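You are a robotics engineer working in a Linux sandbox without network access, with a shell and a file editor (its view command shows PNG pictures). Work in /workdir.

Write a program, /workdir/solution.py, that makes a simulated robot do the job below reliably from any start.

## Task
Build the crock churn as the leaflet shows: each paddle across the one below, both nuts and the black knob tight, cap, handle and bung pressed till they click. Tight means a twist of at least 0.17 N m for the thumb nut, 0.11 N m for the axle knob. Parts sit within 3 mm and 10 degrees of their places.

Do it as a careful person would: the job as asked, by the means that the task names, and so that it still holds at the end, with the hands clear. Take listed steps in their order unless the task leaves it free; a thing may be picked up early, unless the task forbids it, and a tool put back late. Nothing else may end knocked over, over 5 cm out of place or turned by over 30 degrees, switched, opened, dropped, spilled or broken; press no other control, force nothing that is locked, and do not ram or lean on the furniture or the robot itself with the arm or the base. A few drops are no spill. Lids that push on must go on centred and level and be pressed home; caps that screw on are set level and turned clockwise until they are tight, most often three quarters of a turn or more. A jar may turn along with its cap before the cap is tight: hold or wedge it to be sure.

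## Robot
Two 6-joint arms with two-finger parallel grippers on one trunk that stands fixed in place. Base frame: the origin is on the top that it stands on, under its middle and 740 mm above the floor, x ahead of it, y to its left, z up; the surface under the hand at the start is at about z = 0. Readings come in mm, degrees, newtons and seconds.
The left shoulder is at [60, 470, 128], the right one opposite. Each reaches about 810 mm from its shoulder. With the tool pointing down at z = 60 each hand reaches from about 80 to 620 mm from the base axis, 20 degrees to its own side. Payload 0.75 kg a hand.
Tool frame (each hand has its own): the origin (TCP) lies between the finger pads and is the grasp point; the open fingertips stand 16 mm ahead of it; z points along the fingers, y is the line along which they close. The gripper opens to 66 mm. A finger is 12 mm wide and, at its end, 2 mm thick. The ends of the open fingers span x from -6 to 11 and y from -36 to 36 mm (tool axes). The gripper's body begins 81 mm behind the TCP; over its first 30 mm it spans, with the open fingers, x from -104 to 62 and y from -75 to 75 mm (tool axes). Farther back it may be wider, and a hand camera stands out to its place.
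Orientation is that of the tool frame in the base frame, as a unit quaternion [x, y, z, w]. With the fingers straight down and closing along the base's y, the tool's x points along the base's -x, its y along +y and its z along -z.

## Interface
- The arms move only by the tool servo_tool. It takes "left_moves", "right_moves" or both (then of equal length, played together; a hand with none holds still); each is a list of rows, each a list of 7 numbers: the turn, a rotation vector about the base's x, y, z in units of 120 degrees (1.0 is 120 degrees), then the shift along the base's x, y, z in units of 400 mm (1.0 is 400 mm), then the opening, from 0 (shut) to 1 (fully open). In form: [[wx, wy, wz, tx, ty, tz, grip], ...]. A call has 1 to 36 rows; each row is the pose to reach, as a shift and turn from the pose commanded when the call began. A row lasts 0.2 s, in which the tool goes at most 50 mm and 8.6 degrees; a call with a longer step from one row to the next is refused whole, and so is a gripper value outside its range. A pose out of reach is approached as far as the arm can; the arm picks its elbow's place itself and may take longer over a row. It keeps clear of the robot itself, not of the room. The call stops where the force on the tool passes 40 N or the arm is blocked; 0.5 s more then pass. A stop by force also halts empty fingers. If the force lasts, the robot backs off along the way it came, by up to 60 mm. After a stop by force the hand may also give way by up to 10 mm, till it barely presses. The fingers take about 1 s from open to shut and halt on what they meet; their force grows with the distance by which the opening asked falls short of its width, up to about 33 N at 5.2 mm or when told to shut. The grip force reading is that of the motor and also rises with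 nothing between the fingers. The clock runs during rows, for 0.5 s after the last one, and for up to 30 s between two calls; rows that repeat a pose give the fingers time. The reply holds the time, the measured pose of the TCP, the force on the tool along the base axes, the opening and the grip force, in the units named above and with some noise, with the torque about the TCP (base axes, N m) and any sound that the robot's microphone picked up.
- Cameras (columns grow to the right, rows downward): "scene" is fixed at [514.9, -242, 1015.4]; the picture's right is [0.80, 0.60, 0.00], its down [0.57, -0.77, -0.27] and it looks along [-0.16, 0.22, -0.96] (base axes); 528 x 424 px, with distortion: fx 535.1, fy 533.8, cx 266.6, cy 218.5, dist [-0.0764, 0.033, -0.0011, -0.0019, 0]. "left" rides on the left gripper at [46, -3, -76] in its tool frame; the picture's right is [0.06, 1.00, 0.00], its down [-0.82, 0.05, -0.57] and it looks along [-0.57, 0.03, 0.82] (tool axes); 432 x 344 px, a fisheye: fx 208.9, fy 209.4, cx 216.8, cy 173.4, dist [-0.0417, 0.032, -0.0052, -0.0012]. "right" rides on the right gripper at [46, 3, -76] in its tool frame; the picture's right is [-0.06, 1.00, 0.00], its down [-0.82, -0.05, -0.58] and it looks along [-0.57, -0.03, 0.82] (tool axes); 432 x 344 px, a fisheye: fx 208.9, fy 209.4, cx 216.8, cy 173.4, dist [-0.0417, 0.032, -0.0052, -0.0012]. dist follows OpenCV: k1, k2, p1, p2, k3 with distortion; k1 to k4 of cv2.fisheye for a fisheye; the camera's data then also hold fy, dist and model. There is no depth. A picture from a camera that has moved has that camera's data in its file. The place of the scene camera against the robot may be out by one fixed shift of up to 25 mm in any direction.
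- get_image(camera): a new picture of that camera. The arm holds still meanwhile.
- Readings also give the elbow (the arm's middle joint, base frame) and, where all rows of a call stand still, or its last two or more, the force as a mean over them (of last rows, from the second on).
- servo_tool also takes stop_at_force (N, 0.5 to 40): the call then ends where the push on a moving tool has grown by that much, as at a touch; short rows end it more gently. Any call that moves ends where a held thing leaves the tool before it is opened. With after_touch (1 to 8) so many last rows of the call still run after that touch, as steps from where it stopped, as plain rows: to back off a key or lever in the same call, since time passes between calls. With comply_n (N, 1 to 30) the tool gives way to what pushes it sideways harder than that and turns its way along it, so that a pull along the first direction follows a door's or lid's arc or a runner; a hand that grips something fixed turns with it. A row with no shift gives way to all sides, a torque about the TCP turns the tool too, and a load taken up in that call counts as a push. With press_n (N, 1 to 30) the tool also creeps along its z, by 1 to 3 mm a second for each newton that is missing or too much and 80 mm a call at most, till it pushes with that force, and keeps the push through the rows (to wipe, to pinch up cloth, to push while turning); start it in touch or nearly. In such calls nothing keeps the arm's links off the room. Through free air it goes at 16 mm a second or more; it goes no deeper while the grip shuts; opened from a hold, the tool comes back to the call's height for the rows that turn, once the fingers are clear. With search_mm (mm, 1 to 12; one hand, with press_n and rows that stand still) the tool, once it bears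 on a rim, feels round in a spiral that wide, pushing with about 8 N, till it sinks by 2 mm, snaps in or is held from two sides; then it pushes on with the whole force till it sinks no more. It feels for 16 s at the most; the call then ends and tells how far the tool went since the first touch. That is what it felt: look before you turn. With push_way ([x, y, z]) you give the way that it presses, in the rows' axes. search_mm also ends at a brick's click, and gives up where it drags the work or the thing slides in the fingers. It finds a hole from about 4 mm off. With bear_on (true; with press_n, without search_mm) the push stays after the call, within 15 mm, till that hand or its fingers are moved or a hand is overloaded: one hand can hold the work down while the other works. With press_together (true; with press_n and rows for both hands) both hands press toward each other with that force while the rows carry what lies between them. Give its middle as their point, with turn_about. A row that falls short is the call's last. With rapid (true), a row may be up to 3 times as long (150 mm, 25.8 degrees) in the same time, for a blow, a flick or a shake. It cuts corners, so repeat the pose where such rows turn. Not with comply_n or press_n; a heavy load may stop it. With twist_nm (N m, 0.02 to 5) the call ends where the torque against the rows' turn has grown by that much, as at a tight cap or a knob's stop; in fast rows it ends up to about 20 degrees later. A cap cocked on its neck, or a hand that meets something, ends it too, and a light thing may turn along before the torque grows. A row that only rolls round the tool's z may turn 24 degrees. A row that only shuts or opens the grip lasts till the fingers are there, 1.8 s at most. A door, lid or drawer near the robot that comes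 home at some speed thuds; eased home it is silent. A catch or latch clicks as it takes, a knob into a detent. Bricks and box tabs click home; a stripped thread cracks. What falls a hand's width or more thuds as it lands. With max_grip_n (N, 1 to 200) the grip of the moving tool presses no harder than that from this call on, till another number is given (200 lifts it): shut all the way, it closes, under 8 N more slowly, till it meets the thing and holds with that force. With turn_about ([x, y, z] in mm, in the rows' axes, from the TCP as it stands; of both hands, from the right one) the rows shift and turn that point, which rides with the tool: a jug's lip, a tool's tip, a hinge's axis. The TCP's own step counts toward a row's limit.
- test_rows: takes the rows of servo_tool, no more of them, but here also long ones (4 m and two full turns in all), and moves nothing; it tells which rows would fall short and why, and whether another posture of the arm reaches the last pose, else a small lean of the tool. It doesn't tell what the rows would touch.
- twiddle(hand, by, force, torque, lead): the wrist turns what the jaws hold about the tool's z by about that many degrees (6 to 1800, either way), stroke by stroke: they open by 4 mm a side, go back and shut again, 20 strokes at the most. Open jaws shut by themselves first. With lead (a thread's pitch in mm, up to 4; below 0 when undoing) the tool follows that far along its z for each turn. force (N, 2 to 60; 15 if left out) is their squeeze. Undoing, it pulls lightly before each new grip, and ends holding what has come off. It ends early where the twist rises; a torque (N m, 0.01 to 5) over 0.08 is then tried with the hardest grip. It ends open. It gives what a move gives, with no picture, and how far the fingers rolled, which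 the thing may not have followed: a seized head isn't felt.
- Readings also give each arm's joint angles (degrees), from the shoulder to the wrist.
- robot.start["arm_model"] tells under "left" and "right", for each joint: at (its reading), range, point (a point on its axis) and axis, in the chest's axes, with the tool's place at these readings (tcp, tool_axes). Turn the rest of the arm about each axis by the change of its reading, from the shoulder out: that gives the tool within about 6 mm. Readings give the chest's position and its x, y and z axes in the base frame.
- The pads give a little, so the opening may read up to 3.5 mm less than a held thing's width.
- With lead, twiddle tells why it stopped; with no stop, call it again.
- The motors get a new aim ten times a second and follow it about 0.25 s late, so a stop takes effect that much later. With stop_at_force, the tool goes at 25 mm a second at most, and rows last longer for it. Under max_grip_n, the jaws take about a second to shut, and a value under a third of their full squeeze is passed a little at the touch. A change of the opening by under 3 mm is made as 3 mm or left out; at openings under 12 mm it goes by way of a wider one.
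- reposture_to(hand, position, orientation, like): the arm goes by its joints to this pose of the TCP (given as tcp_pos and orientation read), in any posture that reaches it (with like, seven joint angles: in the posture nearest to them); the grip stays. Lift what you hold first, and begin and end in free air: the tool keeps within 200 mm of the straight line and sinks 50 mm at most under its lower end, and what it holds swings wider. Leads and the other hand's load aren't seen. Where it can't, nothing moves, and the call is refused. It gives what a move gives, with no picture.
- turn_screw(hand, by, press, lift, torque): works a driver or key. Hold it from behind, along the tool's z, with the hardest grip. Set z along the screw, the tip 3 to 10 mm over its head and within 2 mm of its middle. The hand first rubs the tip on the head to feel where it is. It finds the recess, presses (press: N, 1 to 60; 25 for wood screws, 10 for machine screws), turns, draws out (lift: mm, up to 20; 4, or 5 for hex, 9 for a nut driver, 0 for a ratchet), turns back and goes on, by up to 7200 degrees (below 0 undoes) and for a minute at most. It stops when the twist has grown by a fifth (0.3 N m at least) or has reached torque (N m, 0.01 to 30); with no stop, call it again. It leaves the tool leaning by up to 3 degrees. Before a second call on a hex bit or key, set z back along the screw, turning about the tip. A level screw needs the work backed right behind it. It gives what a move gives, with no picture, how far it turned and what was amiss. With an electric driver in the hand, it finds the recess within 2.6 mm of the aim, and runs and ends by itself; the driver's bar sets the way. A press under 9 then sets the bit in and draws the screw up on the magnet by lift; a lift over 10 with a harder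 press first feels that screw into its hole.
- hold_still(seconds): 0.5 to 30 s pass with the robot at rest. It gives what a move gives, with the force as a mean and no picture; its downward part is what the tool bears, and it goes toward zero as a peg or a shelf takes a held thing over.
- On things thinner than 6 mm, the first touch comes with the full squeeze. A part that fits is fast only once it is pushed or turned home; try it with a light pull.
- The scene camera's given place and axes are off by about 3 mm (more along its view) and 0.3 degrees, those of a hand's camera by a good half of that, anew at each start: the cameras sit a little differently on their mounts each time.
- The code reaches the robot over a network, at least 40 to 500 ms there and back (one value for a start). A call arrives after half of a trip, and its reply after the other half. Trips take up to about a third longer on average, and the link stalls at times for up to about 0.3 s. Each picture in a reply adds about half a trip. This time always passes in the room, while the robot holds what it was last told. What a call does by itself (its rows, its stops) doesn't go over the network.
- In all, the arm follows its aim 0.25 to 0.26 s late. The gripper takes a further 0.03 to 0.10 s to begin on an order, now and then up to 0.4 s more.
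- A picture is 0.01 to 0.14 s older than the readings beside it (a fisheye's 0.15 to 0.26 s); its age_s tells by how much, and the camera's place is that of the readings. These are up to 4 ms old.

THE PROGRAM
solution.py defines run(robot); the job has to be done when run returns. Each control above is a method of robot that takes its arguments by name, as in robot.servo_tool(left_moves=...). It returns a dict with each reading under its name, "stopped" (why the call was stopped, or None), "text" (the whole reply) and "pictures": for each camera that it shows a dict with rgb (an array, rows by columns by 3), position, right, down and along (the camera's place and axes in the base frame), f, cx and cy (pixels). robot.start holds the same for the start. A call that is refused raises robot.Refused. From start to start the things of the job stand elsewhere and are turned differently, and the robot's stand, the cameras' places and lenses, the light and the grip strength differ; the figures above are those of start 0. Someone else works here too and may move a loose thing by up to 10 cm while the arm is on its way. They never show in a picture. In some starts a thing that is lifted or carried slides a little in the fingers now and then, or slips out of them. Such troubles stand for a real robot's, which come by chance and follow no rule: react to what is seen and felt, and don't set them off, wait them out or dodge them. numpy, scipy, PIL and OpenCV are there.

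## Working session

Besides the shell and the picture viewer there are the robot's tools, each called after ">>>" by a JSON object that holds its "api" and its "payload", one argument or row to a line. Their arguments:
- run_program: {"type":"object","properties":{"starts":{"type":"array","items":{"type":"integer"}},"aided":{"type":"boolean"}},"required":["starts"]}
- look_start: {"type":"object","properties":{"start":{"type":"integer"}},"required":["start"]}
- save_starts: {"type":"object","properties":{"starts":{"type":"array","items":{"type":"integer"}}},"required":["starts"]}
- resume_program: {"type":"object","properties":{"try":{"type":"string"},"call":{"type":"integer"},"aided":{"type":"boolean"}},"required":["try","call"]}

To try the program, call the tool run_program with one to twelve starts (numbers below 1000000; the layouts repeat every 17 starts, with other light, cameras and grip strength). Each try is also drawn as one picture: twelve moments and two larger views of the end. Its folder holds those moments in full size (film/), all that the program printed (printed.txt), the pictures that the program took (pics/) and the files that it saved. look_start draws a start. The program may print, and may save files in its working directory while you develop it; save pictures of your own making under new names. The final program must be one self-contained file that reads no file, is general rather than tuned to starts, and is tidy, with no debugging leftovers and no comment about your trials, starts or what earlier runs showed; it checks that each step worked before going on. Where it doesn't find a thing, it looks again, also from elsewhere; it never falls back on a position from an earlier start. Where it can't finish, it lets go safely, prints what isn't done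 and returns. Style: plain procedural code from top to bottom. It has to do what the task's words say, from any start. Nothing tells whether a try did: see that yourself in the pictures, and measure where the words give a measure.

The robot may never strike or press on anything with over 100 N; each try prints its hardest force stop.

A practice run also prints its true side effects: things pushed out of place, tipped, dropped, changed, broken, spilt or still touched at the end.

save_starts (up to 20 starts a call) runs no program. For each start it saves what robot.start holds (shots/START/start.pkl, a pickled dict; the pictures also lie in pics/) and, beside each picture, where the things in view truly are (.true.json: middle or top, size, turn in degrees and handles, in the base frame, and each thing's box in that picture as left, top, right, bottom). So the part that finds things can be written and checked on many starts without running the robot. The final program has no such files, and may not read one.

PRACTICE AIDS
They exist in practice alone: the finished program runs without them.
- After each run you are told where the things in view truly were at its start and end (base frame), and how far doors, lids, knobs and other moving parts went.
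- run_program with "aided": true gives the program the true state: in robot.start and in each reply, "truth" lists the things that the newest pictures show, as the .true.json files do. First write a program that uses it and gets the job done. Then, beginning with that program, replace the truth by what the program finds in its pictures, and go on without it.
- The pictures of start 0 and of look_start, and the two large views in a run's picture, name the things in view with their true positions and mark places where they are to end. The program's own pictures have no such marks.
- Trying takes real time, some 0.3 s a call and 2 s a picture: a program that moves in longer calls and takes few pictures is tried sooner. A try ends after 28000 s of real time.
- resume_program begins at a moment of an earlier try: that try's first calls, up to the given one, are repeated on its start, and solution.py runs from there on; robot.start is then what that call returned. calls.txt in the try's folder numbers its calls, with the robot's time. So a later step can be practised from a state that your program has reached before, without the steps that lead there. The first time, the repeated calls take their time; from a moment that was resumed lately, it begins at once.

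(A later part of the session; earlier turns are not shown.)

```bash
cd /workdir && cat src/20_vision.py src/30_shapes.py
```

```text
# ---------------------------------------------------------------- pictures and edge fits

def pose(p=(0, 0, 0), R=np.eye(3)):
    T = np.eye(4)
    T[:3, :3], T[:3, 3] = R, p
    return T


def flat(x=0., y=0., z=0., yaw=0.):
    return pose((x, y, z), about(2, yaw))


def apply(T, P):
    return np.asarray(P, float) @ T[:3, :3].T + T[:3, 3]


def yaw_of(T):
    return np.arctan2(T[1, 0], T[0, 0])


def nudged(T, d):
    """T shifted by d[:3] and turned by d[3:], both in its own axes."""
    return T @ pose(d[:3], turn(d[3:]))


def apart(A, B):
    """The nudge that takes A to B."""
    D = inv(A) @ B
    return np.r_[D[:3, 3], rotvec(D[:3, :3])]


def camera_pose(pic):
    return pose(pic['position'], Rotation.from_matrix(np.column_stack([pic['right'], pic['down'], pic['along']])).as_matrix())


def pixels(view, X):
    """Pixels of points given in the camera's axes."""
    k, x, y, z = view['dist'], X[..., 0], X[..., 1], X[..., 2]
    if view['model'] == 'fisheye':
        r = np.hypot(x, y) + 1e-9
        t = np.arctan2(r, z)
        t2 = t * t
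        s = t * (1 + t2 * (k[0] + t2 * (k[1] + t2 * (k[2] + t2 * k[3])))) / r
        a, b = x * s, y * s
    else:
        x, y = x / z, y / z
        r = x * x + y * y
        s = 1 + r * (k[0] + r * (k[1] + r * k[4]))
        a, b = x * s + 2 * k[2] * x * y + k[3] * (r + 2 * x * x), y * s + k[2] * (r + 2 * y * y) + 2 * k[3] * x * y
    return np.stack([view['f'] * a + view['cx'], view['fy'] * b + view['cy']], -1)


def sample(image, uv, how=cv2.INTER_LINEAR):
    uv = np.asarray(uv, np.float32)
    if uv.ndim == 2:
        return sample(image, uv[None], how)[0] if len(uv) else np.zeros((0,) + image.shape[2:])
    return cv2.remap(image, uv[..., 0], uv[..., 1], how)


def as_view(pic):
    """A picture with a mask of where the lens shows anything."""
    lit = cv2.blur(pic['rgb'].max(2), (5, 5)) > 6
    v, u = np.indices(lit.shape)
    out = np.hypot(u - pic['cx'], v - pic['cy'])
    clear = (out < np.percentile(out[lit], 99.5) - 4) | (pic['model'] != 'fisheye')
    clear[:4] = clear[-4:] = clear[:, :4] = clear[:, -4:] = False
    return dict(pic, image=pic['rgb'].astype(np.float32), clear=clear.astype(np.uint8))


def finger_lines(gap, side):
    """Corners of a finger's outline as its camera sees it: outer ridge, tip, inner edge."""
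    return np.array([(15.7, 17.7, -20), (8.5, 2.3, 16), (8.5, 0, 16), (-1.15, 0, 16), (-18.5, 4.9, -30)]) * (1, side, 1) + (
        0, side * gap / 2, 0)


def hide_fingers(view, mount, gap):
    for side in (-1, 1):
        c = finger_lines(gap, side)
        c = np.vstack([c[0] + (8, side * 70, -12), c[0] + (8, side * 3, -12), c, c[4] + (c[4] - c[3]) * .9])
        uv = pixels(view, apply(inv(mount), np.vstack([np.linspace(a, b, 6) for a, b in zip(c, c[1:])])))
        far = view['cx'] + side * 400
        uv = np.vstack([(far, uv[0, 1]), uv, (uv[-1, 0], 400), (far, 400)]).round().astype(np.int32)
        cv2.fillPoly(view['clear'], [uv], 0)
        cv2.polylines(view['clear'], [uv], True, 0, 5)


def rod(r, z0, z1, x=0., y=0., bore=0.):
    return dict(at=np.array([x, y]), r=r, z=(z0, z1), bore=bore)


def block(hx, hy, z0, z1, x=0., y=0.):
    return dict(at=np.array([x, y]), half=np.array([hx, hy]), z=(z0, z1))


def ring(r, z, x=0., y=0.):
    """Edge points of a level circle: place and tangent."""
    a = np.linspace(0, 2 * np.pi, int(8 + 2.2 * r), endpoint=False)
    return np.column_stack([x + r * np.cos(a), y + r * np.sin(a), z + 0 * a, -np.sin(a), np.cos(a), 0 * a])


def stroke(a, b):
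    a, b = np.array(a, float), np.array(b, float)
    n = max(1, int(norm(b - a) / 2.6))
    return np.column_stack([a + np.outer((np.arange(n) + .5) / n, b - a), np.tile((b - a) / norm(b - a), (n, 1))])


def frame(hx, hy, z, x=0., y=0.):
    c = [(x + i * hx, y + j * hy, z) for i, j in ((-1, -1), (1, -1), (1, 1), (-1, 1))]
    return np.vstack([stroke(c[i - 1], c[i]) for i in range(4)])


def shaded(solids, P, eye):
    """Which of the points P the solids hide from the eye."""
    D, out = eye - P + 1e-9, np.zeros(len(P), bool)
    for s in solids:
        ends = (np.array([s['z'][0] + .15, s['z'][1] - .15])[:, None] - P[:, 2]) / D[:, 2]
        t0, t1 = np.maximum(ends.min(0), 0), np.minimum(ends.max(0), 1)
        p, d = P[:, :2] - s['at'], D[:, :2]
        if 'r' in s:
            nearest = np.clip(-(p * d).sum(1) / (d * d).sum(1), t0, t1)
            far = [np.hypot(*(p + t[:, None] * d).T) for t in (nearest, t0, t1)]
            out |= (t0 < t1) & (far[0] < s['r'] - .15) & (np.maximum(far[1], far[2]) > s['bore'] + .15 * (s['bore'] > 0))
        else:
            ends = (np.array([-1, 1])[:, None, None] * (s['half'] - .15) - p) / d
            out |= np.maximum(t0, ends.min(0).max(1)) < np.minimum(t1, ends.max(0).min(1))
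    return out


def outline(shape, eye):
    """The edges of a shape that can be seen from the eye, given in the shape's own axes."""
    edges = list(shape.get('marks', []))
    for s in shape['solids']:
        (x, y), (z0, z1) = s['at'], s['z']
        if 'r' in s:
            edges += [ring(s['r'], z, x, y) for z in s['z']] + ([ring(s['bore'], z1, x, y)] if s['bore'] else [])
            d = eye[:2] - s['at']
            sides = [np.arctan2(d[1], d[0]) + i * np.arccos(s['r'] / norm(d)) for i in (-1, 1) if norm(d) > 1.2 * s['r']]
            corners = [s['at'] + s['r'] * np.array([np.cos(a), np.sin(a)]) for a in sides]
        else:
            edges += [frame(*s['half'], z, x, y) for z in s['z']]
            corners = [s['at'] + s['half'] * (i, j) for i in (-1, 1) for j in (-1, 1)]
        edges += [stroke((*c, z0), (*c, z1))[1::2] for c in corners]
    E = np.vstack(edges)
    return E[~shaded(shape['solids'] + shape.get('unseen', []), E[:, :3], eye)]


def seen_edges(view, shape, T, others=()):
    """Edge points of a shape at T (camera axes) that nothing hides, with their pixels and normals in the picture."""
    E = outline(shape, inv(T)[:3, 3])
    for other, U in others:
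        E = E[~shaded(other['solids'] + other.get('unseen', []), apply(inv(U) @ T, E[:, :3]), inv(U)[:3, 3])]
    uv = pixels(view, apply(T, E[:, :3]))
    along = pixels(view, apply(T, E[:, :3] + .1 * E[:, 3:])) - uv
    normal = along[:, ::-1] * (1, -1) / (np.linalg.norm(along, axis=1)[:, None] + 1e-12)
    ok = sample(view['clear'], uv, cv2.INTER_NEAREST) > 0
    return E[ok, :3], uv[ok], normal[ok]


def nearest_edges(view, uv, normal, reach):
    """How far along each normal the picture's edge lies, and how strong it is."""
    s = np.arange(-np.ceil(reach) - 1, np.ceil(reach) + 1.1, .5)
    line = uv[:, None] + s[:, None] * normal[:, None]
    side = .8 * normal[:, None, ::-1] * (1, -1)
    profile = sum(sample(view['image'], line + i * side, cv2.INTER_CUBIC) for i in (-1, 0, 1)) / 3
    g = np.linalg.norm(profile[:, 2:] - profile[:, :-2], axis=2)
    peak = (g[:, 1:-1] >= g[:, :-2]) & (g[:, 1:-1] > g[:, 2:])
    worth = np.where(peak, np.sqrt(g[:, 1:-1]) * np.exp(-.5 * (s[2:-2] / reach) ** 2), 0)
    i, k = worth.argmax(1) + 1, np.arange(len(uv))
    a, b, c = g[k, i - 1], g[k, i], g[k, i + 1]
    return s[i + 1] + .25 * np.clip((a - c) / (a - 2 * b + c - 1e-9), -2, 2), b * (worth.max(1) > 0)


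def fit(view, shape, T, spread, others=(), reaches=(4, 3, 2, 1.5, 1.2), prior=None):
    """Fit a shape to the picture from T (camera axes). spread is how far it may be from the prior pose, per
    axis of nudged. Gives the pose, what the picture tells about it, and the share of its edges that were met."""
    prior = T if prior is None else prior
    stiff = np.diag(1 / np.square(spread)) if np.ndim(spread) == 1 else inv(spread)
    for reach in reaches:
        P, uv, normal = seen_edges(view, shape, T, others)
        if len(P) < 8:
            return T, np.zeros((6, 6)), 0.
        off, strength = nearest_edges(view, uv, normal, reach)
        J = np.column_stack([((pixels(view, apply(nudged(T, d), P)) - uv) * normal).sum(1) / 1e-3 for d in np.eye(6) * 1e-3])
        d, back = np.zeros(6), apart(T, prior)
        for _ in range(6):
            w = np.clip((strength - 5) / 25, 0, 1) / (1 + ((off - J @ d) / (.25 * reach)) ** 2) / .5 ** 2
            told = J.T @ (J * w[:, None])
            d = np.linalg.solve(told + stiff, J.T @ (w * off) + stiff @ back)
        T = nudged(T, d)
    met = np.clip((strength - 5) / 10, 0, 1) * np.exp(-.5 * ((off - J @ d) / .6) ** 2)
    return T, told, float(met.sum() / (len(met) + 5))


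def ortho(view, C, centre, half, step):
    """The picture laid on the level plane through centre, and where it is clear. Rows run along y."""
    g = np.arange(-half, half + 1) * step
    X = apply(inv(C), centre + np.stack([*np.meshgrid(g, g), np.zeros((len(g), len(g)))], -1))
    uv = pixels(view, X)
    return sample(view['image'], uv), sample(view['clear'], uv, cv2.INTER_NEAREST) * (X[..., 2] > 0)


def search(view, C, shape, guess, radius, yaws, most=3):
    """The likeliest places of an upright shape within radius of the guess, by the run of its edges."""
    eye, centre = C[:3, 3], guess[:3, 3] + shape['face'] * UP
    grain = norm(eye - centre) / view['f']
    step = max(.8 * grain, shape['size'] / 45)
    kernels = []
    for yaw in yaws:
        T = flat(*guess[:3, 3], yaw)
        E = outline(shape, apply(inv(T), eye))
        a, b = [(eye + (P - eye) * (centre[2] - eye[2]) / (P[:, 2:] - eye[2]) - centre)[:, :2] / step
                for P in (apply(T, E[:, :3]), apply(T, E[:, :3] + E[:, 3:]))]
        kernels.append((a.round().astype(int), np.round(np.arctan2(*(b - a).T[::-1]) * 12 / np.pi).astype(int) % 12))
    n, rim = int(radius / step) + 1, max(np.abs(k[0]).max() for k in kernels)
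    image, clear = ortho(view, C, centre, n + rim, step)
    gx, gy = [cv2.Sobel(image, cv2.CV_32F, *d) * grain / step / 8 for d in ((1, 0), (0, 1))]
    c, s = (gy * gy - gx * gx).sum(2), -2 * (gx * gy).sum(2)
    runs = [np.sqrt(np.maximum(c * np.cos(a) + s * np.sin(a) - .5 * np.hypot(c, s), 0) * 2) for a in np.arange(12) * np.pi / 6]
    runs = [np.where(clear, g / (g + 10), .2).astype(np.float32) for g in runs]
    score = np.array([sum(runs[k][rim + y:rim + y + 2 * n + 1, rim + x:rim + x + 2 * n + 1] for (x, y), k in zip(*kernel))
                      / len(kernel[1]) for kernel in kernels])
    best, found = score.max(0), []
    for _ in range(most):
        y, x = np.unravel_index(best.argmax(), best.shape)
        if best[y, x] > 0:
            found.append((float(best[y, x]), flat(*(guess[:3, 3] + step * np.array([x - n, y - n, 0])),
                                                  yaws[score[:, y, x].argmax()])))
        cv2.circle(best, (int(x), int(y)), int(10 / step) + 1, 0, -1)
    return found


# ---------------------------------------------------------------- the things, in mm, each standing on z = 0
# solids and marks give edges, unseen only hides them, bulk is what the hand must keep off; period is the turn after
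# which the thing looks the same; width, floor and jaws tell how it is gripped: how wide it is there, how low the
# fingertips may go, and along which of its directions (degrees) the jaws may close.

ANY = range(0, 360, 15)
LUGS = [stroke((s * x0, y0, 84), (s * x1, y1, 84)) for s in (-1, 1)
        for x0, y0, x1, y1 in ((79.7, -9.8, 79.7, 9.8), (60, -9.8, 79.7, -9.8), (60, 9.8, 79.7, 9.8))]
BLADES = [block(16.2, 2.8, 0, 11.6, x) for x in (-27.3, 27.3)]
SHAPES = dict(
    crock=dict(solids=[rod(2.2, 84, 104, x) for x in (-70, 70)],
               marks=[ring(58.3, 84), ring(49.8, 84), ring(10.8, 22.5), ring(4, 22.5)] + LUGS,
               unseen=[rod(57.5, 0, 83.5, bore=50.5)] + [block(10, 9.3, 76, 83.5, x) for x in (-69, 69)],
               face=84, size=80, period=180),
    shaft=dict(solids=[rod(8.8, 15, 18), block(5, 5, 18, 98), rod(2.7, 98, 108)], bulk=[rod(9, 0, 108)],
               face=55, size=9, top=108, period=90, width=10, floor=76, jaws=(0, 90, 180, 270)),
    paddle=dict(solids=[rod(12, 0, 12.4)] + BLADES, marks=[frame(5.2, 5.2, 12.4)],
                face=12, size=44, top=12.4, period=180, width=24, floor=0, jaws=ANY, beside=BLADES),
    plate=dict(solids=[block(83, 59, 0, 9.7), rod(12.9, 9.7, 21.4, 0, -37.1, 9.25), rod(4.5, 9.7, 31, 0, 45.5), rod(2.1, 31, 40.8, 0, 45.5)],
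               marks=[ring(7.65, 9.7), ring(3.55, 9.7, -70), ring(3.55, 9.7, 70)],
               face=10, size=100, top=21.4, period=360, width=26, floor=10, at=(0, -37.1), jaws=ANY),
    nut=dict(solids=[rod(12.1, 2.3, 11.8)], marks=[ring(3.3, 11.8)], face=12, size=12, period=0, width=24.5, top=12, floor=0, jaws=ANY),
    pinion=dict(solids=[], marks=[ring(9.6, 11.6), frame(5.3, 5.3, 11.6)], bulk=[rod(15, 0, 12)],
                face=12, size=15, top=12, period=180, width=28, floor=0, jaws=range(0, 360, 36)),
    cap=dict(solids=[rod(8.6, 0, 10)], marks=[ring(7.7, 13.7)], unseen=[rod(7.5, 10, 13.5)],
             face=13, size=9, top=14, period=0, width=17.5, floor=0, jaws=ANY),
    wheel=dict(solids=[rod(10.8, 7.8, 21.8, bore=5.45), rod(2.7, 7.8, 20.4, 0, 23.7)], marks=[ring(29.25, 7.8)],
               bulk=[rod(35, 0, 8), rod(11, 8, 22), rod(3, 8, 21, 0, 23.7)],
               face=8, size=35, top=22, period=360, width=21.6, floor=8, jaws=ANY, beside=[rod(7, 8, 21, 0, 23.7)]),
    knob=dict(solids=[rod(11.9, .5, 11.9)], face=12, size=12, period=0, width=24, top=12, floor=0, jaws=ANY),
    handle=dict(solids=[rod(7.8, 0, 38)], marks=[ring(8.3, 48.5)], unseen=[rod(9, 41, 47)], bulk=[rod(9.5, 0, 50)],
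                face=25, size=9.5, top=50, period=0, width=18, floor=24, jaws=ANY),
    bung=dict(solids=[rod(7.9, 0, 9.6), rod(11.9, 9.6, 19)], marks=[ring(10, 21)], unseen=[rod(9.8, 19, 20.8)],
              face=19, size=12, top=21, period=0, width=24, floor=10, jaws=ANY),
    leaflet=dict(solids=[], bulk=[dict(block(210, 96.5, 0, 265), slope=1.45)], face=130, size=230, period=360),
    socket=dict(solids=[rod(14, 0, 14)], size=14), rack=dict(solids=[block(60, 59, -12, 0)], size=84))
FINGERS = dict(solids=[], marks=[stroke(c[i], c[i + 1]) for c in (finger_lines(66, -1), finger_lines(66, 1)) for i in (0, 2, 3)])
```

```bash
cd /workdir && cat src/40_world.py src/50_plan.py
```

```text
# ---------------------------------------------------------------- where arms, cameras and things truly are
# One Kalman filter holds, for each arm, 6 joint offsets, 3 sags and 6 errors of its camera's mount; then 6 errors
# of the scene camera; then the crock's x, y and yaw, and the height of the board.

SLOT = dict(left=0, right=15, scene=30)
LOOSE = np.array([4, 4, .3, .003, .003, .12])          # how far a lying thing may be from where it was last seen
FIXED = np.array([.1, .1, .15, .002, .002, .002])
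GOOD = .42                                             # share of its edges that a thing must show


def start_filter(start):
    arm = np.r_[np.radians([.6, .9, .7, 2.5, 2, 3, .9, .7, .7]), .5, .5, .7, np.radians([.2, .2, .2])]
    S['x'] = np.zeros(40)
    S['x'][39] = 10
    S['cov'] = np.diag(np.r_[arm, arm, 14, 14, 14, .006, .006, .006, 50, 50, .3, 1.5] ** 2)
    for hand in HANDS:
        pic = start['pictures'][hand]
        given = inv(pose(*read_pose(start, hand))) @ camera_pose(pic)
        T, _, score = fit(as_view(pic), FINGERS, inv(given), np.array([1.5, 1.5, 2, .002, .002, .002]), reaches=(8, 6, 4, 3, 2, 1.5))
        S[hand].update(given=given, mount=inv(T) if score > .6 else given, last_look=S[hand]['q'])


def flex(hand, q, x=None):
    """True joint angles less the read ones."""
    x = (S['x'] if x is None else x)[SLOT[hand]:]
    a, b, c = np.cos([q[1], q[2] - q[1], q[2] - q[1] + q[4]])
    return x[:6] + np.array([0, -x[6] * (.6 * a + .35 * b + .08 * c), x[7] * (.8 * b + .2 * c), 0, x[8] * c, 0])


def tool(hand, q=None, x=None):
    q = S[hand]['q'] if q is None else q
    return pose(*chain(hand, q + flex(hand, q, x))[2:])


def reading_for(hand, T):
    """The joint readings at which the tool truly is at T."""
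    q = joints(hand, T[:3, 3], T[:3, :3])
    return q - flex(hand, q - flex(hand, q))


def camera(view, x=None):
    x, name = S['x'] if x is None else x, view['name']
    if name == 'scene':
        return nudged(camera_pose(view), x[30:36])
    return tool(name, view['q'], x) @ nudged(S[name]['mount'], x[SLOT[name] + 9:SLOT[name] + 15])


def base(x=None):
    x = S['x'] if x is None else x
    return flat(x[36], x[37], x[39], x[38])


def loosen(mm):
    """The crock stands loose: allow for its having been pushed so far."""
    S['cov'][range(36, 39), range(36, 39)] += np.square([mm, mm, mm / 70])


def look(name, pic=None):
    view = as_view(pic or S['robot'].get_image(camera=name)['pictures'][name])
    view['name'] = name
    if name != 'scene':
        arm, i = S[name], SLOT[name] + np.arange(6)
        read = camera_pose(view) @ inv(arm['given'])
        view['q'] = joints(name, read[:3, 3], read[:3, :3])
        hide_fingers(view, arm['mount'], arm['gap'] + 1.5 * bool(arm['held']))
        S['cov'][i, i] += (.002 * min(np.abs(view['q'] - arm['last_look'])[:5].max(), .5) * np.array([.5, .5, .7, 1, 1, 1])) ** 2
        arm['last_look'] = view['q']
    return view


def where(thing, x=None):
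    """A thing's pose: in a hand, on the churn, or lying on the board."""
    if thing['state'] == 'held':
        return tool(thing['hand'], x=x) @ thing['pose']
    if thing['state'] == 'built':
        return base(x) @ thing['pose']
    return flat(z=(S['x'] if x is None else x)[39]) @ thing['pose']


def hiders(view, but):
    C = inv(camera(view))
    return [(t['shape'], C @ where(t)) for t in S['things'] if t is not but and t['state'] in ('held', 'built')]


def measure(view, thing, spread, guess=None, learn=True, shape=None, **how):
    """Fit a thing where it is expected, within spread, and let the filter learn from it. Gives its pose and a score."""
    x, P = S['x'], S['cov']
    T0 = inv(camera(view)) @ where(thing)
    J = np.column_stack([apart(T0, inv(camera(view, x + e)) @ where(thing, x + e)) / 1e-5 for e in np.eye(40) * 1e-5])
    cov = J @ P @ J.T + np.diag(np.square(spread))
    T, told, score = fit(view, shape or thing['shape'], T0 if guess is None else inv(camera(view)) @ guess, cov,
                         hiders(view, thing), prior=T0, **how)
    if learn and score > GOOD:
        gain = P @ J.T @ inv(cov)
        S['x'] = x + gain @ apart(T0, T)
        P = P - gain @ (cov - inv(told + inv(cov))) @ gain.T
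        S['cov'] = (P + P.T) / 2
    return camera(view) @ T, score


def yaws_near(shape, yaw, span):
    """The turns worth trying for a shape, within span degrees of yaw."""
    span = min(span, shape['period'] / 2)
    return yaw + np.radians(np.linspace(-span, span, 2 * int(span / min(170 / shape['size'], 12)) + 1))


def see_landmark(view, radius=0):
    """Measure the crock, or the plate once it covers it."""
    mark = S['landmark']
    guesses = [None]
    if radius:
        W = where(mark)
        guesses = [T for _, T in search(view, camera(view), mark['shape'], W, radius, yaws_near(mark['shape'], yaw_of(W), 8), 2)]
        guesses = sorted(guesses + [None], key=lambda T: -measure(view, mark, FIXED, T, learn=False)[1])
    return measure(view, mark, FIXED, guesses[0])[1]


def see_lying(view, thing, radius, span):
    """Find a lying thing again within radius and span (degrees) of where it was; true if it was found."""
    W, shape, was = where(thing), thing['shape'], thing['pose']
    tries = []
    for _, T in search(view, camera(view), shape, W, radius, yaws_near(shape, yaw_of(W), span)):
        thing['pose'] = flat(T[0, 3], T[1, 3], was[2, 3], yaw_of(T))
        tries.append((measure(view, thing, LOOSE, learn=False)[1], thing['pose']))
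    score, thing['pose'] = max(tries + [(0, was)], key=lambda t: t[0])
    if score < GOOD:
        thing['pose'] = was
        return False
    T, score = measure(view, thing, LOOSE)
    thing['pose'] = flat(T[0, 3], T[1, 3], was[2, 3], yaw_of(T))
    thing['score'] = score
    return True


def see_held(view, thing, spread):
    """Measure how a thing sits in the fingers. spread is given along the tool's axes."""
    arm, G = S[thing['hand']], thing['pose']
    eye = inv(tool(thing['hand'], view['q'])) @ camera(view)
    pinch = G[:3, :3].T @ (PINCH - G[:3, 3])
    A = np.kron(np.eye(2), G[:3, :3].T)
    A[:3, 3:] = np.cross(pinch, G[:3, :3]).T
    T, _, score = fit(view, thing['shape'], inv(eye) @ G, A @ np.diag(np.square(spread)) @ A.T, reaches=(6, 4, 3, 2, 1.5, 1.2))
    if score > GOOD:
        thing['pose'] = eye @ T
    return score


# ---------------------------------------------------------------- planning and moving

PINCH = np.array([0., 0, 10])                          # where the pads meet a thing, in the tool's axes


def hand_points(gap):
    """Points on the outside of fingers, gripper and camera, in the tool's axes."""
    cuts = np.array([(16, -1.5, 8.5, 2.5), (-20, -15, 16, 18), (-34, -21, 27, 36), (-55, -29, 27, 42)])
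    cuts = np.vstack([np.linspace(a, b, n, endpoint=False) for a, b, n in zip(cuts, cuts[1:], (8, 2, 2))] + [cuts[-1]])
    pts = [(x, s * (gap / 2 + y), z) for z, x0, x1, w in cuts for x in (x0, (x0 + x1) / 2, x1) for y in (1, w) for s in (-1, 1)]
    pts += [(x, y, -81) for x in np.linspace(-104, 62, 9) for y in np.linspace(-1, 1, 7) * (75 if abs(x) < 30 else 42)]
    return np.array(pts + [(x, y, z) for x, z in ((40, -66), (64, -72)) for y in (-22, 0, 22)])


def bulk(shape):
    return shape.get('bulk') or shape['solids'] + shape.get('unseen', [])


def distance(solids, P):
    """How far each of the points P is from the solids."""
    out = []
    for s in solids:
        d = P[:, :2] - s['at']
        if 'r' in s:
            r = np.hypot(*d.T)
            side = np.maximum(r - s['r'], s['bore'] - r if s['bore'] else -99)
        else:
            e = np.abs(d) - s['half']
            side = np.hypot(*np.maximum(e, 0).T) + np.minimum(e.max(1), 0)
        over = P[:, 2] - s['z'][1]
        if 'slope' in s:
            over = np.maximum(over, (P[:, 2] - s['slope'] * (d[:, 1] + s['half'][1])) / np.hypot(1, s['slope']))
        out.append(np.hypot(np.maximum(side, 0), np.maximum(over, 0)) + np.minimum(np.maximum(side, over), 0))
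    return np.min(out, 0)


def obstacles(but=None, near=None):
    """The solids of all that stands about; with near, only those round that pose that rise over it."""
    world = []
    for thing in S['things']:
        if thing['state'] in ('lying', 'built', 'fixed') and thing is not but:
            W, solids = where(thing), bulk(thing['shape'])
            if near is not None:
                close = norm((W - near)[:2, 3]) < 170 + thing['shape']['size']
                solids = [s for s in solids if close and W[2, 3] + s['z'][1] > near[2, 3] + 1]
            world += [(solids, inv(W))] if solids else []
    return world


def room(P, world):
    """The least distance from the points P to the obstacles."""
    return min([distance(solids, apply(U, P)).min() for solids, U in world] + [99])


def body_points(thing):
    pts = []
    for s in bulk(thing['shape']):
        edge = ring(s['r'], s['z'][0], *s['at']) if 'r' in s else frame(*s['half'], s['z'][0], *s['at'])
        pts.append(edge[::4, :3])
    return np.vstack(pts)


def arm_room(hand, q):
    """How far the links stay from the leaflet; below zero also where a joint would be near its end."""
    ends = np.degrees([q[1] - .2, q[2] - .2, q[4] - .2, 2.18 - q[4], 1.9 - abs(q[3]), 2.95 - abs(q[5])]).min()
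    if ends < 0:
        return ends
    elbow, wrist = chain(hand, q)[:2]
    shoulder, tilt = S[hand]['shoulder'], q[1] + .197
    knee = shoulder + 300 * np.array([np.cos(tilt) * np.cos(q[0]), np.cos(tilt) * np.sin(q[0]), np.sin(tilt)])
    P = np.vstack([np.linspace(shoulder, knee, 31)[10:], np.linspace(elbow, wrist, 12) - 25 * UP])
    return distance(bulk(SHAPES['leaflet']), apply(inv(where(S['leaflet'])), P)).min() - 12


def can_reach(hand, T):
    q = joints(hand, T[:3, 3], T[:3, :3])
    return arm_room(hand, q) > 0


def raised(T, dz):
    return flat(z=dz) @ T


def grasp(shape, jaws, lean):
    """A thing's pose in the tool's axes, with the jaws closing along jaws and the fingers leaning about that line."""
    drop = (16 - PINCH[2]) * np.cos(lean) + (8.5 - PINCH[0]) * abs(np.sin(lean))
    R = about(2, jaws - np.pi / 2) @ about(1, np.pi - lean)
    return inv(pose(np.r_[shape.get('at', (0, 0)), shape['floor'] + 2 + drop] - R @ PINCH, R))


def go(hand, T, step=40, **how):
    return follow(hand, line(hand, S[hand]['q'], reading_for(hand, T), step), **how)


def lifted_clear(hand, T, height, points):
    """T raised till all the points are over the height; leaned and drawn in as far as the arm needs for that."""
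    toward = np.r_[(T[:3, 3] - S[hand]['shoulder'])[:2], 0]
    toward /= norm(toward)
    for lean in np.radians([0, 6, 12, 18, 24, 30]):
        U = pose(T[:3, 3], turn(lean * np.cross(toward, UP)) @ T[:3, :3])
        U = raised(U, max(0, height - apply(U, points)[:, 2].min()))
        if can_reach(hand, U):
            break
    return U


def travel(hand, T, grip=None):
    """Take the hand to T over everything that stands in between."""
    arm, world = S[hand], obstacles()
    points = hand_points(arm['gap'] if grip is None else max(arm['gap'], 66 * grip))
    if arm['held']:
        points = np.vstack([points, apply(arm['held']['pose'], body_points(arm['held']))])
    now = tool(hand)
    need = min(18, room(apply(now, points), world) - 2, room(apply(T, points), world) - 2)
    for height in range(0, 260, 20):
        q0, q1 = [reading_for(hand, lifted_clear(hand, U, height, points)) for U in (now, T)]
        across = arc(hand, q0, q1, 40)
        P = np.vstack([apply(tool(hand, q), points) for q in across])
        if room(P, world) > max(need, min(18, height / 6)) and P[:, 2].min() > min(S['x'][39] + 15, apply(T, points)[:, 2].min() - 1):
            break
    end = reading_for(hand, T)
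    path = across if np.abs(q0 - arm['q']).max() < .01 else line(hand, arm['q'], q0, 30) + across
    if np.abs(end - q1).max() > .01:
        path = path + line(hand, q1, end, 25)
    if arm.get('lost'):
        if np.abs(q0 - arm['q']).max() > .01:
            follow(hand, line(hand, arm['q'], q0, 30))
        reposture(hand, arm['q'])
        return travel(hand, T, grip)
    if fell_short(follow(hand, path, grip=grip)):
        raise Trouble('the %s arm was stopped on its way' % hand)
    if norm((tool(hand) - T)[:3, 3]) > 14:
        reposture(hand, end)


def wrist_for(hand, T, point):
    """Readings that put a point of the tool where T has it, with azimuth and bend left as they stand."""
    q, free = S[hand]['q'].copy(), [1, 3, 4, 5]

    def miss(q):
        U = tool(hand, q)
        return np.r_[apply(U, point) - apply(T, point), 50 * rotvec(U[:3, :3] @ T[:3, :3].T)[2]]
    for _ in range(3):
        J = np.column_stack([(miss(q + e) - miss(q)) / 1e-5 for e in np.eye(6)[free] * 1e-5])
        q[free] -= np.linalg.solve(J.T @ J + np.eye(4), J.T @ miss(q))
    return q


def above(hand, T, height):
    """The readings from which a dip of the whole arm by that height ends at T."""
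    q = reading_for(hand, T)
    q[1] += height / norm((T[:3, 3] - S[hand]['shoulder'])[:2])
    return q


def come_above(hand, T, height, step=10):
    return follow(hand, line(hand, S[hand]['q'], above(hand, T, height), step))


def settle(hand, T, point, height, within=.4):
    """Stand so that a dip brings a point of the tool to where T has it. The big joints stick and jump, so the
    last millimetres are left to the wrist."""
    arm = S[hand]
    for attempt in range(5):
        q = wrist_for(hand, T, point)
        if attempt in (0, 1) and norm(apart(tool(hand, q), T)[3:]) > np.radians(1.2):
            back = above(hand, T, height + 12)
            back[[0, 2]] -= np.sign(back[0] - arm['q'][0]) * .012, .015
            follow(hand, [back] * 2 + arc(hand, back, above(hand, T, height), 6))
            continue
        d = (q - arm['q']) * (0, 0, 0, 1, 1, 1)
        d[np.abs(d) < within / np.array([1, 1, 1, 280, 280, 40])] = 0
        if not d.any():
            break
        end = arm['q'] + d
        back = end - np.sign(d) * np.maximum(np.abs(d), .009)
        follow(hand, [back, back, (back + end) / 2, end])
    return norm((wrist_for(hand, T, point) - arm['q'])[3:5]) * 200


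def dip(hand, depth, step=3, **how):
    """Lower the hand by the shoulder alone, which keeps the aim of the wrist."""
    q = S[hand]['q']
    end = q - np.eye(6)[1] * depth / norm((tool(hand)[:3, 3] - S[hand]['shoulder'])[:2])
    return follow(hand, arc(hand, q, end, step), **how)


def set_jaws(hand, gap, **how):
    send(hand, [S[hand]['aim']], [min(gap / 66, 1.)], **how)


def park(hand):
    side = 1 if hand == 'left' else -1
    T = pose(S[hand]['shoulder'] * (1, 1, 0) + (310, 25 * side, 240), about(1, np.pi))
    if norm(tool(hand)[:3, 3] - T[:3, 3]) > 30:
        travel(hand, T)


class Trouble(Exception):
    pass
```

```bash
cd /workdir && cat src/60_grasp.py src/70_build.py
```

```text
# ---------------------------------------------------------------- choosing a grasp, taking up and setting down

SLIP = np.array([2, .4, 2, .03, .08, .08])             # how far a thing may sit from where the fingers were set on it


def leans_to(most):
    return np.radians([0] + [s * a for a in range(6, most + 1, 6) for s in (1, -1)])


def pose_cost(hand, T, points, world, lift):
    """What it costs to have the tool at T and to lift it from there; inf where that cannot be."""
    qs = [joints(hand, T[:3, 3] + dz * UP, T[:3, :3]) for dz in (0, lift)]
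    spare = min(arm_room(hand, q) for q in qs)
    clear = room(apply(T, points), world) if spare > 0 else 0
    if clear < 2:
        return np.inf
    return np.degrees(np.arccos(min(-T[2, 2], 1))) + 40 / min(clear, 12) + 100 / min(spare + 2, 20) + 2 * qs[0][5] ** 2


def jaws_free(shape, G, gap):
    """How far the fingers stay from the other parts of the thing that they grip."""
    return distance(shape['beside'], apply(inv(G), hand_points(gap)[:60])).min() if 'beside' in shape else 99


def grasp_costs(hand, thing, W, gap, lift, leans, falls=(0,), shove=False):
    """What each grasp of a thing at W costs, by jaws and lean, and how far above W the hand has to stay.
    With shove, the closing fingers may turn the thing."""
    shape = thing['shape']
    world, points = obstacles(thing, W), hand_points(gap)
    costs = np.full((len(shape['jaws']), len(leans)), np.inf)
    stays = np.zeros(costs.shape)
    for i, j in np.ndindex(costs.shape):
        G = grasp(shape, np.radians(shape['jaws'][i]), leans[j])
        T = W @ inv(G)
        if not can_reach(hand, raised(T, falls[-1])) or apply(inv(G), points)[:, 2].min() < shape['floor'] + 1:
            continue
        free = jaws_free(shape, G, gap if shove else shape['width'])
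        for fall in falls if free > (2 if shove else .3) else ():
            costs[i, j] = pose_cost(hand, raised(T, fall), points, world, lift - fall) + fall / 4 + 12 / (2 + min(free, 6))
            stays[i, j] = fall
            if np.isfinite(costs[i, j]):
                break
    return costs, stays


def plan_direct(thing, W, job):
    """The best hand and grasp for taking a thing from W straight to its seat."""
    shape, ways, leans = thing['shape'], [dict(cost=np.inf)], leans_to(job['lean'])
    jaws = np.array(shape['jaws'])
    turns = jaws[None] - jaws[:, None]
    for hand in HANDS:
        if hand not in job['costs']:
            job['costs'][hand] = grasp_costs(hand, thing, seat(job), shape['width'] + 8, job['clear'] + 22, leans, job['falls'])
        put, stays = job['costs'][hand]
        if np.isfinite(put.min()):
            take = grasp_costs(hand, thing, W, shape['width'] + 18, 45, leans)[0]
            total = take[:, None] + put[None] + np.where(turns % (shape['period'] or 1), np.inf, 0)[..., None]
            i, k, j = np.unravel_index(total.argmin(), total.shape)
            ways.append(dict(cost=total[i, k, j], hand=hand, grasp=grasp(shape, np.radians(jaws[i]), leans[j]),
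                             gap=shape['width'] + 18, turn=np.radians(turns[i, k]), fall=stays[k, j]))
    return min(ways, key=lambda way: way['cost'])


def plan_fetch(thing):
    """The easiest grasp of a thing by any hand, however it leans."""
    shape, ways, leans = thing['shape'], [], leans_to(54)
    gap = 66 if 'beside' in shape else shape['width'] + 22
    for hand in HANDS:
        take = grasp_costs(hand, thing, where(thing), gap, 45, leans, shove=True)[0]
        i, j = np.unravel_index(take.argmin(), take.shape)
        ways.append(dict(cost=take[i, j], hand=hand, grasp=grasp(shape, np.radians(shape['jaws'][i]), leans[j]), gap=gap))
    return min(ways, key=lambda way: way['cost'])


def free_spots(thing, job):
    """Places on the board, or on the plate while that lies there, from which a thing is easily brought to its seat."""
    grid = np.stack(np.meshgrid(np.arange(0, 800, 10.), np.arange(-500, 500, 10.), [S['x'][39]]), -1).reshape(-1, 3)
    grid = grid[[cv2.pointPolygonTest(S['board'], (x, y), True) > -25 for x, y, _ in grid]]
    free = np.min([distance(solids, apply(U, grid)) for solids, U in obstacles(thing)], 0) - thing['shape']['size']
    far = np.min([np.linalg.norm(grid - S[hand]['shoulder'], axis=1) for hand in HANDS if np.isfinite(job['costs'][hand][0].min())], 0)
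    stretch = np.linalg.norm(grid - S[thing['hand']]['shoulder'], axis=1)
    spots = []
    for k in np.argsort(np.maximum(far, 500) + np.maximum(stretch, 540) - np.minimum(free, 40)):
        if free[k] > 15 and len(spots) < 6 and all(norm(grid[k] - p) > 25 for p in spots):
            spots.append(grid[k])
    plate = part('plate')
    return spots + [apply(where(plate), (x, 0, 10)) for x in (-48, 48) if plate['state'] == 'lying' and plate is not thing]


def plan_spot(thing, job):
    """Where to set a held thing down so that it can be taken up well."""
    shape, points, puts = thing['shape'], hand_points(thing['shape']['width'] + 14), []
    for p in free_spots(thing, job):
        world, here = obstacles(thing, pose(p)), []
        for yaw in np.radians(ANY):
            spot = flat(*p, yaw)
            if room(apply(spot, body_points(thing)), world) > 12:
                here.append((pose_cost(thing['hand'], spot @ inv(thing['pose']), points, world, 45), spot))
        puts += sorted(here, key=lambda put: put[0])[:3 if shape['period'] else 1]
    puts = [(cost / 3 + plan_direct(thing, spot, job)['cost'], spot) for cost, spot in puts if np.isfinite(cost)]
    return min(puts + [(np.inf, None)], key=lambda put: put[0])


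def use(hand):
    """Get the other arm out of the way."""
    park(HANDS[1 - HANDS.index(hand)])


def turned_free(shape, G):
    """A grasp after the closing fingers have turned the thing till they are clear of its other parts."""
    turns = sorted(np.radians(range(-60, 61, 3)), key=abs)
    return next((G @ flat(yaw=a) for a in turns if jaws_free(shape, G @ flat(yaw=a), shape['width']) > 0), G)


def take_up(thing, way):
    hand, shape, G = way['hand'], thing['shape'], way['grasp']
    arm, clear = S[hand], shape['top'] + 3 - shape['floor']
    use(hand)
    travel(hand, raised(where(thing) @ inv(G), max(45, clear + 15)), grip=way['gap'] / 66)
    if not see_lying(look(hand), thing, 25, 20):
        raise Trouble('the %s is not where it was' % thing['name'])
    come_above(hand, where(thing) @ inv(G), clear, 15)
    if not see_lying(look(hand), thing, 6, 6):
        raise Trouble('the %s is not where it was' % thing['name'])
    T = where(thing) @ inv(G)
    settle(hand, T, PINCH, clear, .6)
    dip(hand, (tool(hand) - T)[2, 3], 5, learn=False)
    G = inv(tool(hand)) @ where(thing)
    set_jaws(hand, 0)
    if abs(arm['gap'] + 1.5 - shape['width']) > 4:
        raise Trouble('the fingers missed the %s' % thing['name'])
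    G[1, 3] -= apply(G, np.r_[shape.get('at', (0, 0)), shape['floor'] + 8])[1]
    thing.update(state='held', hand=hand, pose=turned_free(shape, G))
    arm['held'] = thing
    go(hand, raised(T, 30), 10)
    see_held(look(hand), thing, SLIP)


def let_go(thing, state, W, gap):
    hand = thing['hand']
    set_jaws(hand, gap)
    S[hand]['held'] = None
    thing.update(state=state, pose=inv(base() if state == 'built' else flat(z=S['x'][39])) @ W)


def set_down(thing, spot):
    hand = thing['hand']
    travel(hand, raised(spot, 25) @ inv(thing['pose']))
    go(hand, raised(spot, 4) @ inv(thing['pose']), 10)
    go(hand, raised(spot, -3) @ inv(thing['pose']), 3, learn=False)
    W = where(thing)
    let_go(thing, 'lying', flat(W[0, 3], W[1, 3], spot[2, 3], yaw_of(W)), thing['shape']['width'] + 14)
    go(hand, raised(tool(hand), 40), 12)


# ---------------------------------------------------------------- putting the parts together

def part(name, k=0):
    return [t for t in S['things'] if t['name'] == name][k]


def new_job(how, name, on, rel, entry, clear, lean=18, falls=(0,), bite=3, twist=0.):
    return dict(locals(), costs={})


def seat(job):
    return where(part(job['on'])) @ job['rel']


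def over(thing, job, height):
    """The tool's pose with the held thing so high over its seat."""
    return seat(job) @ flat(z=height, yaw=job['turn']) @ inv(thing['pose'])


def height_of(thing, job):
    return (inv(seat(job)) @ where(thing))[2, 3]


def fetch(thing, job):
    way = plan_direct(thing, where(thing), job)
    if not np.isfinite(way['cost']):
        way = plan_fetch(thing)
        if not np.isfinite(way['cost']):
            raise Trouble('no hand can reach the %s' % thing['name'])
        take_up(thing, way)
        set_down(thing, plan_spot(thing, job)[1])
        way = plan_direct(thing, where(thing), job)
    job.update(turn=way['turn'], fall=way['fall'])
    take_up(thing, way)


def see_built(view, thing, spread):
    T, score = measure(view, thing, spread, learn=False)
    if score > GOOD:
        thing['pose'] = inv(base()) @ T
    return score


def sight(thing, job, radius=0):
    view = look(thing['hand'])
    see_held(view, thing, SLIP / 2)
    see_landmark(view, radius)
    if job['on'] in PLAY:
        see_built(view, part(job['on']), PLAY[job['on']])


PLAY = dict(shaft=np.array([.3, .3, .3, .02, .02, .05]), wheel=np.array([.5, .5, .3, .01, .01, .1]))


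def bring(thing, job):
    hand = thing['hand']
    loosen(1.5)
    travel(hand, over(thing, job, job['clear'] + 24))
    sight(thing, job, 20)
    come_above(hand, over(thing, job, job['clear']), 8)
    sight(thing, job)


def engage(thing, job):
    """Lower the held thing past the mouth of its seat; where it stands on the rim, lift, look and try beside."""
    hand, entry, foot = thing['hand'], job['entry'], thing['pose'][:3, 3]
    for dx, dy in ((0, 0), (0, 0), (.8, 0), (-.8, 0), (0, .8), (0, -.8), (1.6, 0), (-1.6, 0)):
        side = pose(tool(hand)[:3, :3] @ (dx, dy, 0))
        if job['clear'] > entry + 10:
            settle(hand, side @ over(thing, job, job['clear']), foot, 8, 1)
            come_above(hand, side @ over(thing, job, entry), 8, 5)
        settle(hand, side @ over(thing, job, entry), foot, job['clear'] - entry + 6)
        dip(hand, height_of(thing, job) - entry + 7, learn=False)
        if height_of(thing, job) < entry - job['bite']:
            return
        go(hand, side @ over(thing, job, job['clear'] + 20), 6, learn=False)
        come_above(hand, over(thing, job, job['clear']), 8)
        sight(thing, job)
    raise Trouble('the %s does not go on' % thing['name'])


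def release(thing, job):
    hand = thing['hand']
    let_go(thing, 'built', seat(job) @ flat(yaw=job['turn']), thing['shape']['width'] + 8)
    go(hand, raised(tool(hand), job['clear'] - job['fall'] + 20), 12, learn=False)


def slide_on(thing, job):
    bring(thing, job)
    engage(thing, job)
    T = tool(thing['hand'])
    go(thing['hand'], raised(T, (job['fall'] or -3) - height_of(thing, job)), 5, learn=False)
    release(thing, job)


def roll(hand, by, step=22):
    """Roll the tool by so many degrees, clockwise from behind. Gives the torque that its motor ends with."""
    arm, n = S[hand], int(abs(by) / step) + 1
    axis = chain(hand, arm['aim'])[3][:, 2]
    rows = [[*(axis * by / 120 * (i + 1) / n).tolist(), 0, 0, 0, arm['grip']] for i in range(n)]
    reply = note(S['robot'].servo_tool(**{hand + '_moves': rows}))
    arm['aim'] = arm['aim'] + np.eye(6)[5] * np.radians(by)
    if fell_short(reply):
        lose_aim(hand)
    return -np.array(reply[hand + '_wrist_torque']) @ axis


def wind_back(hand):
    """Roll the open fingers back as far as they go. Gives what the wrist's own friction reads on the way."""
    by = -155 - np.degrees(S[hand]['aim'][5])
    n = int(abs(by) / 109) + 1
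    return [-roll(hand, by / n) for _ in range(n) if by < -10]


def straddle(thing, job):
    """Set the open fingers evenly round a part that sits on its thread."""
    hand = thing['hand']
    if S[hand].get('lost'):
        go(hand, raised(tool(hand), 35), 9)
        reposture(hand, S[hand]['q'])
    loosen(1.5)
    view = look(hand)
    see_landmark(view)
    if see_built(view, thing, np.array([1.5, 1.5, 1.5, .02, .02, .01])) < GOOD:
        raise Trouble('the %s is not on its thread' % thing['name'])
    T = pose(np.r_[where(thing)[:2, 3], seat(job)[2, 3] + 20.5], about(2, yaw_of(tool(hand))) @ about(0, np.pi))
    off = apart(tool(hand), T)
    if norm(off[:2]) > 4 or abs(off[2]) > 3.2 or norm(off[3:]) > np.radians(2.2):
        go(hand, raised(tool(hand), max(18 - off[2], 1)), 9, learn=False)
        come_above(hand, T, 10)
        settle(hand, T, PINCH, 10, .6)
        dip(hand, (tool(hand) - T)[2, 3], learn=False)
    if norm(apart(tool(hand), T)[:2]) > .9:
        follow(hand, [S[hand]['q'] + (wrist_for(hand, T, PINCH) - S[hand]['q']) * (0, 0, 0, 1, 1, 0)] * 2, learn=False)


def spin(hand, friction):
    """One quick stroke with a light grip; false if it met resistance."""
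    set_jaws(hand, 0, max_grip_n=11)
    gap = S[hand]['gap']
    for _ in range(4):
        if roll(hand, 76) - friction > .13 or abs(S[hand]['gap'] - gap + .7) > 1.6 or S[hand].get('lost'):
            return False
    return True


def tighten(hand, twist, friction):
    """One stroke in small steps with a firm grip; true once the twist is reached."""
    set_jaws(hand, 0, max_grip_n=22)
    felt, hard = [0, 0], 0
    while S[hand]['aim'][5] < 2.6 and not S[hand].get('lost') and hard < 12:
        felt.append(roll(hand, 3 if felt[-1] > .075 else 11) - friction)
        hard += felt[-1] > .1
        if min(felt[-2:]) > twist or felt[-1] > twist + .07:
            return True
    return False


def screw_on(thing, job):
    hand, gap = thing['hand'], thing['shape']['width'] + 12
    bring(thing, job)
    engage(thing, job)
    let_go(thing, 'built', seat(job) @ flat(z=height_of(thing, job)), gap)
    friction, free, tight = [], True, False
    for _ in range(16):
        friction += wind_back(hand)
        straddle(thing, job)
        if free and height_of(thing, job) > 2:
            free = spin(hand, np.median(friction or [.14]))
        else:
            free, tight = True, tighten(hand, job['twist'], np.median(friction))
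        set_jaws(hand, gap, max_grip_n=200)
        if tight:
            break
    go(hand, raised(tool(hand), 30), 10, learn=False)
    if not tight:
        raise Trouble('the %s does not get tight' % thing['name'])


def bear_down(hand, force):
    """Lead shoulder and elbow so that the tool bears straight down with about that force; the wrist keeps its aim."""
    arm = S[hand]
    lever = np.array([chain(hand, arm['q'] + e)[2][2] - chain(hand, arm['q'])[2][2] for e in np.eye(6)[1:3] * 1e-5]) / 1e-2
    aim = arm['aim'].copy()
    aim[1:3] = arm['q'][1:3] + arm['lag'][1:3, 0] - force * lever / STIFFNESS
    return send(hand, spaced(hand, list(np.linspace(arm['aim'], aim, 5)[1:])) + [aim] * 2)


def press_on(thing, job):
    hand = thing['hand']
    bring(thing, job)
    S['clicked'] = False
    engage(thing, job)
    for force in range(4, 80, 4):
        reply = bear_down(hand, force)
        if S['clicked'] and not TEST or reply['stopped'] or reply[hand + '_wrist_force'][2] > 33:
            break
    bear_down(hand, 0)
    if not S['clicked']:
        raise Trouble('the %s does not click' % thing['name'])
    release(thing, job)


def mesh_on(thing, job):
    """Slide the wheel on; where its teeth stand on the pinion's, rock it till it sinks."""
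    hand = thing['hand']
    bring(thing, job)
    engage(thing, job)
    go(hand, raised(tool(hand), -3 - height_of(thing, job)), 4, learn=False)
    for by in (6, -12, 18, -24, 30, -36, 42):
        if height_of(thing, job) < 5:
            break
        roll(hand, by, 4)
    go(hand, over(thing, job, -3), 3, learn=False)
    release(thing, job)


def jobs():
    return ([new_job(slide_on, 'shaft', 'crock', flat(z=8), 14, 14)]
            + [new_job(slide_on, 'paddle', 'shaft', flat(z=19.5 + 13 * i, yaw=i * np.pi / 2), 78.5 - 13 * i, 88.5 - 13 * i, 6,
                       range(0, 41, 5)) for i in range(4)]
            + [new_job(slide_on, 'plate', 'crock', flat(z=84.5), 20, 32)]
            + [new_job(screw_on, 'nut', 'crock', flat(x, 0, 95), 9, 9, 0, bite=1.5, twist=.22) for x in (-70, 70)]
            + [new_job(slide_on, 'pinion', 'shaft', flat(z=86), 12, 22, 6),
               new_job(press_on, 'cap', 'shaft', flat(z=98), 10, 10, 6),
               new_job(mesh_on, 'wheel', 'plate', flat(0, 45.5, 10), 21, 31),
               new_job(screw_on, 'knob', 'plate', flat(0, 45.5, 31), 10, 10, 0, bite=1.5, twist=.16),
               new_job(press_on, 'handle', 'wheel', flat(0, 23.7, 8), 12.5, 26, 6),
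               new_job(press_on, 'bung', 'plate', flat(0, -37.1, 12), 9.6, 9.6, 6)])
```

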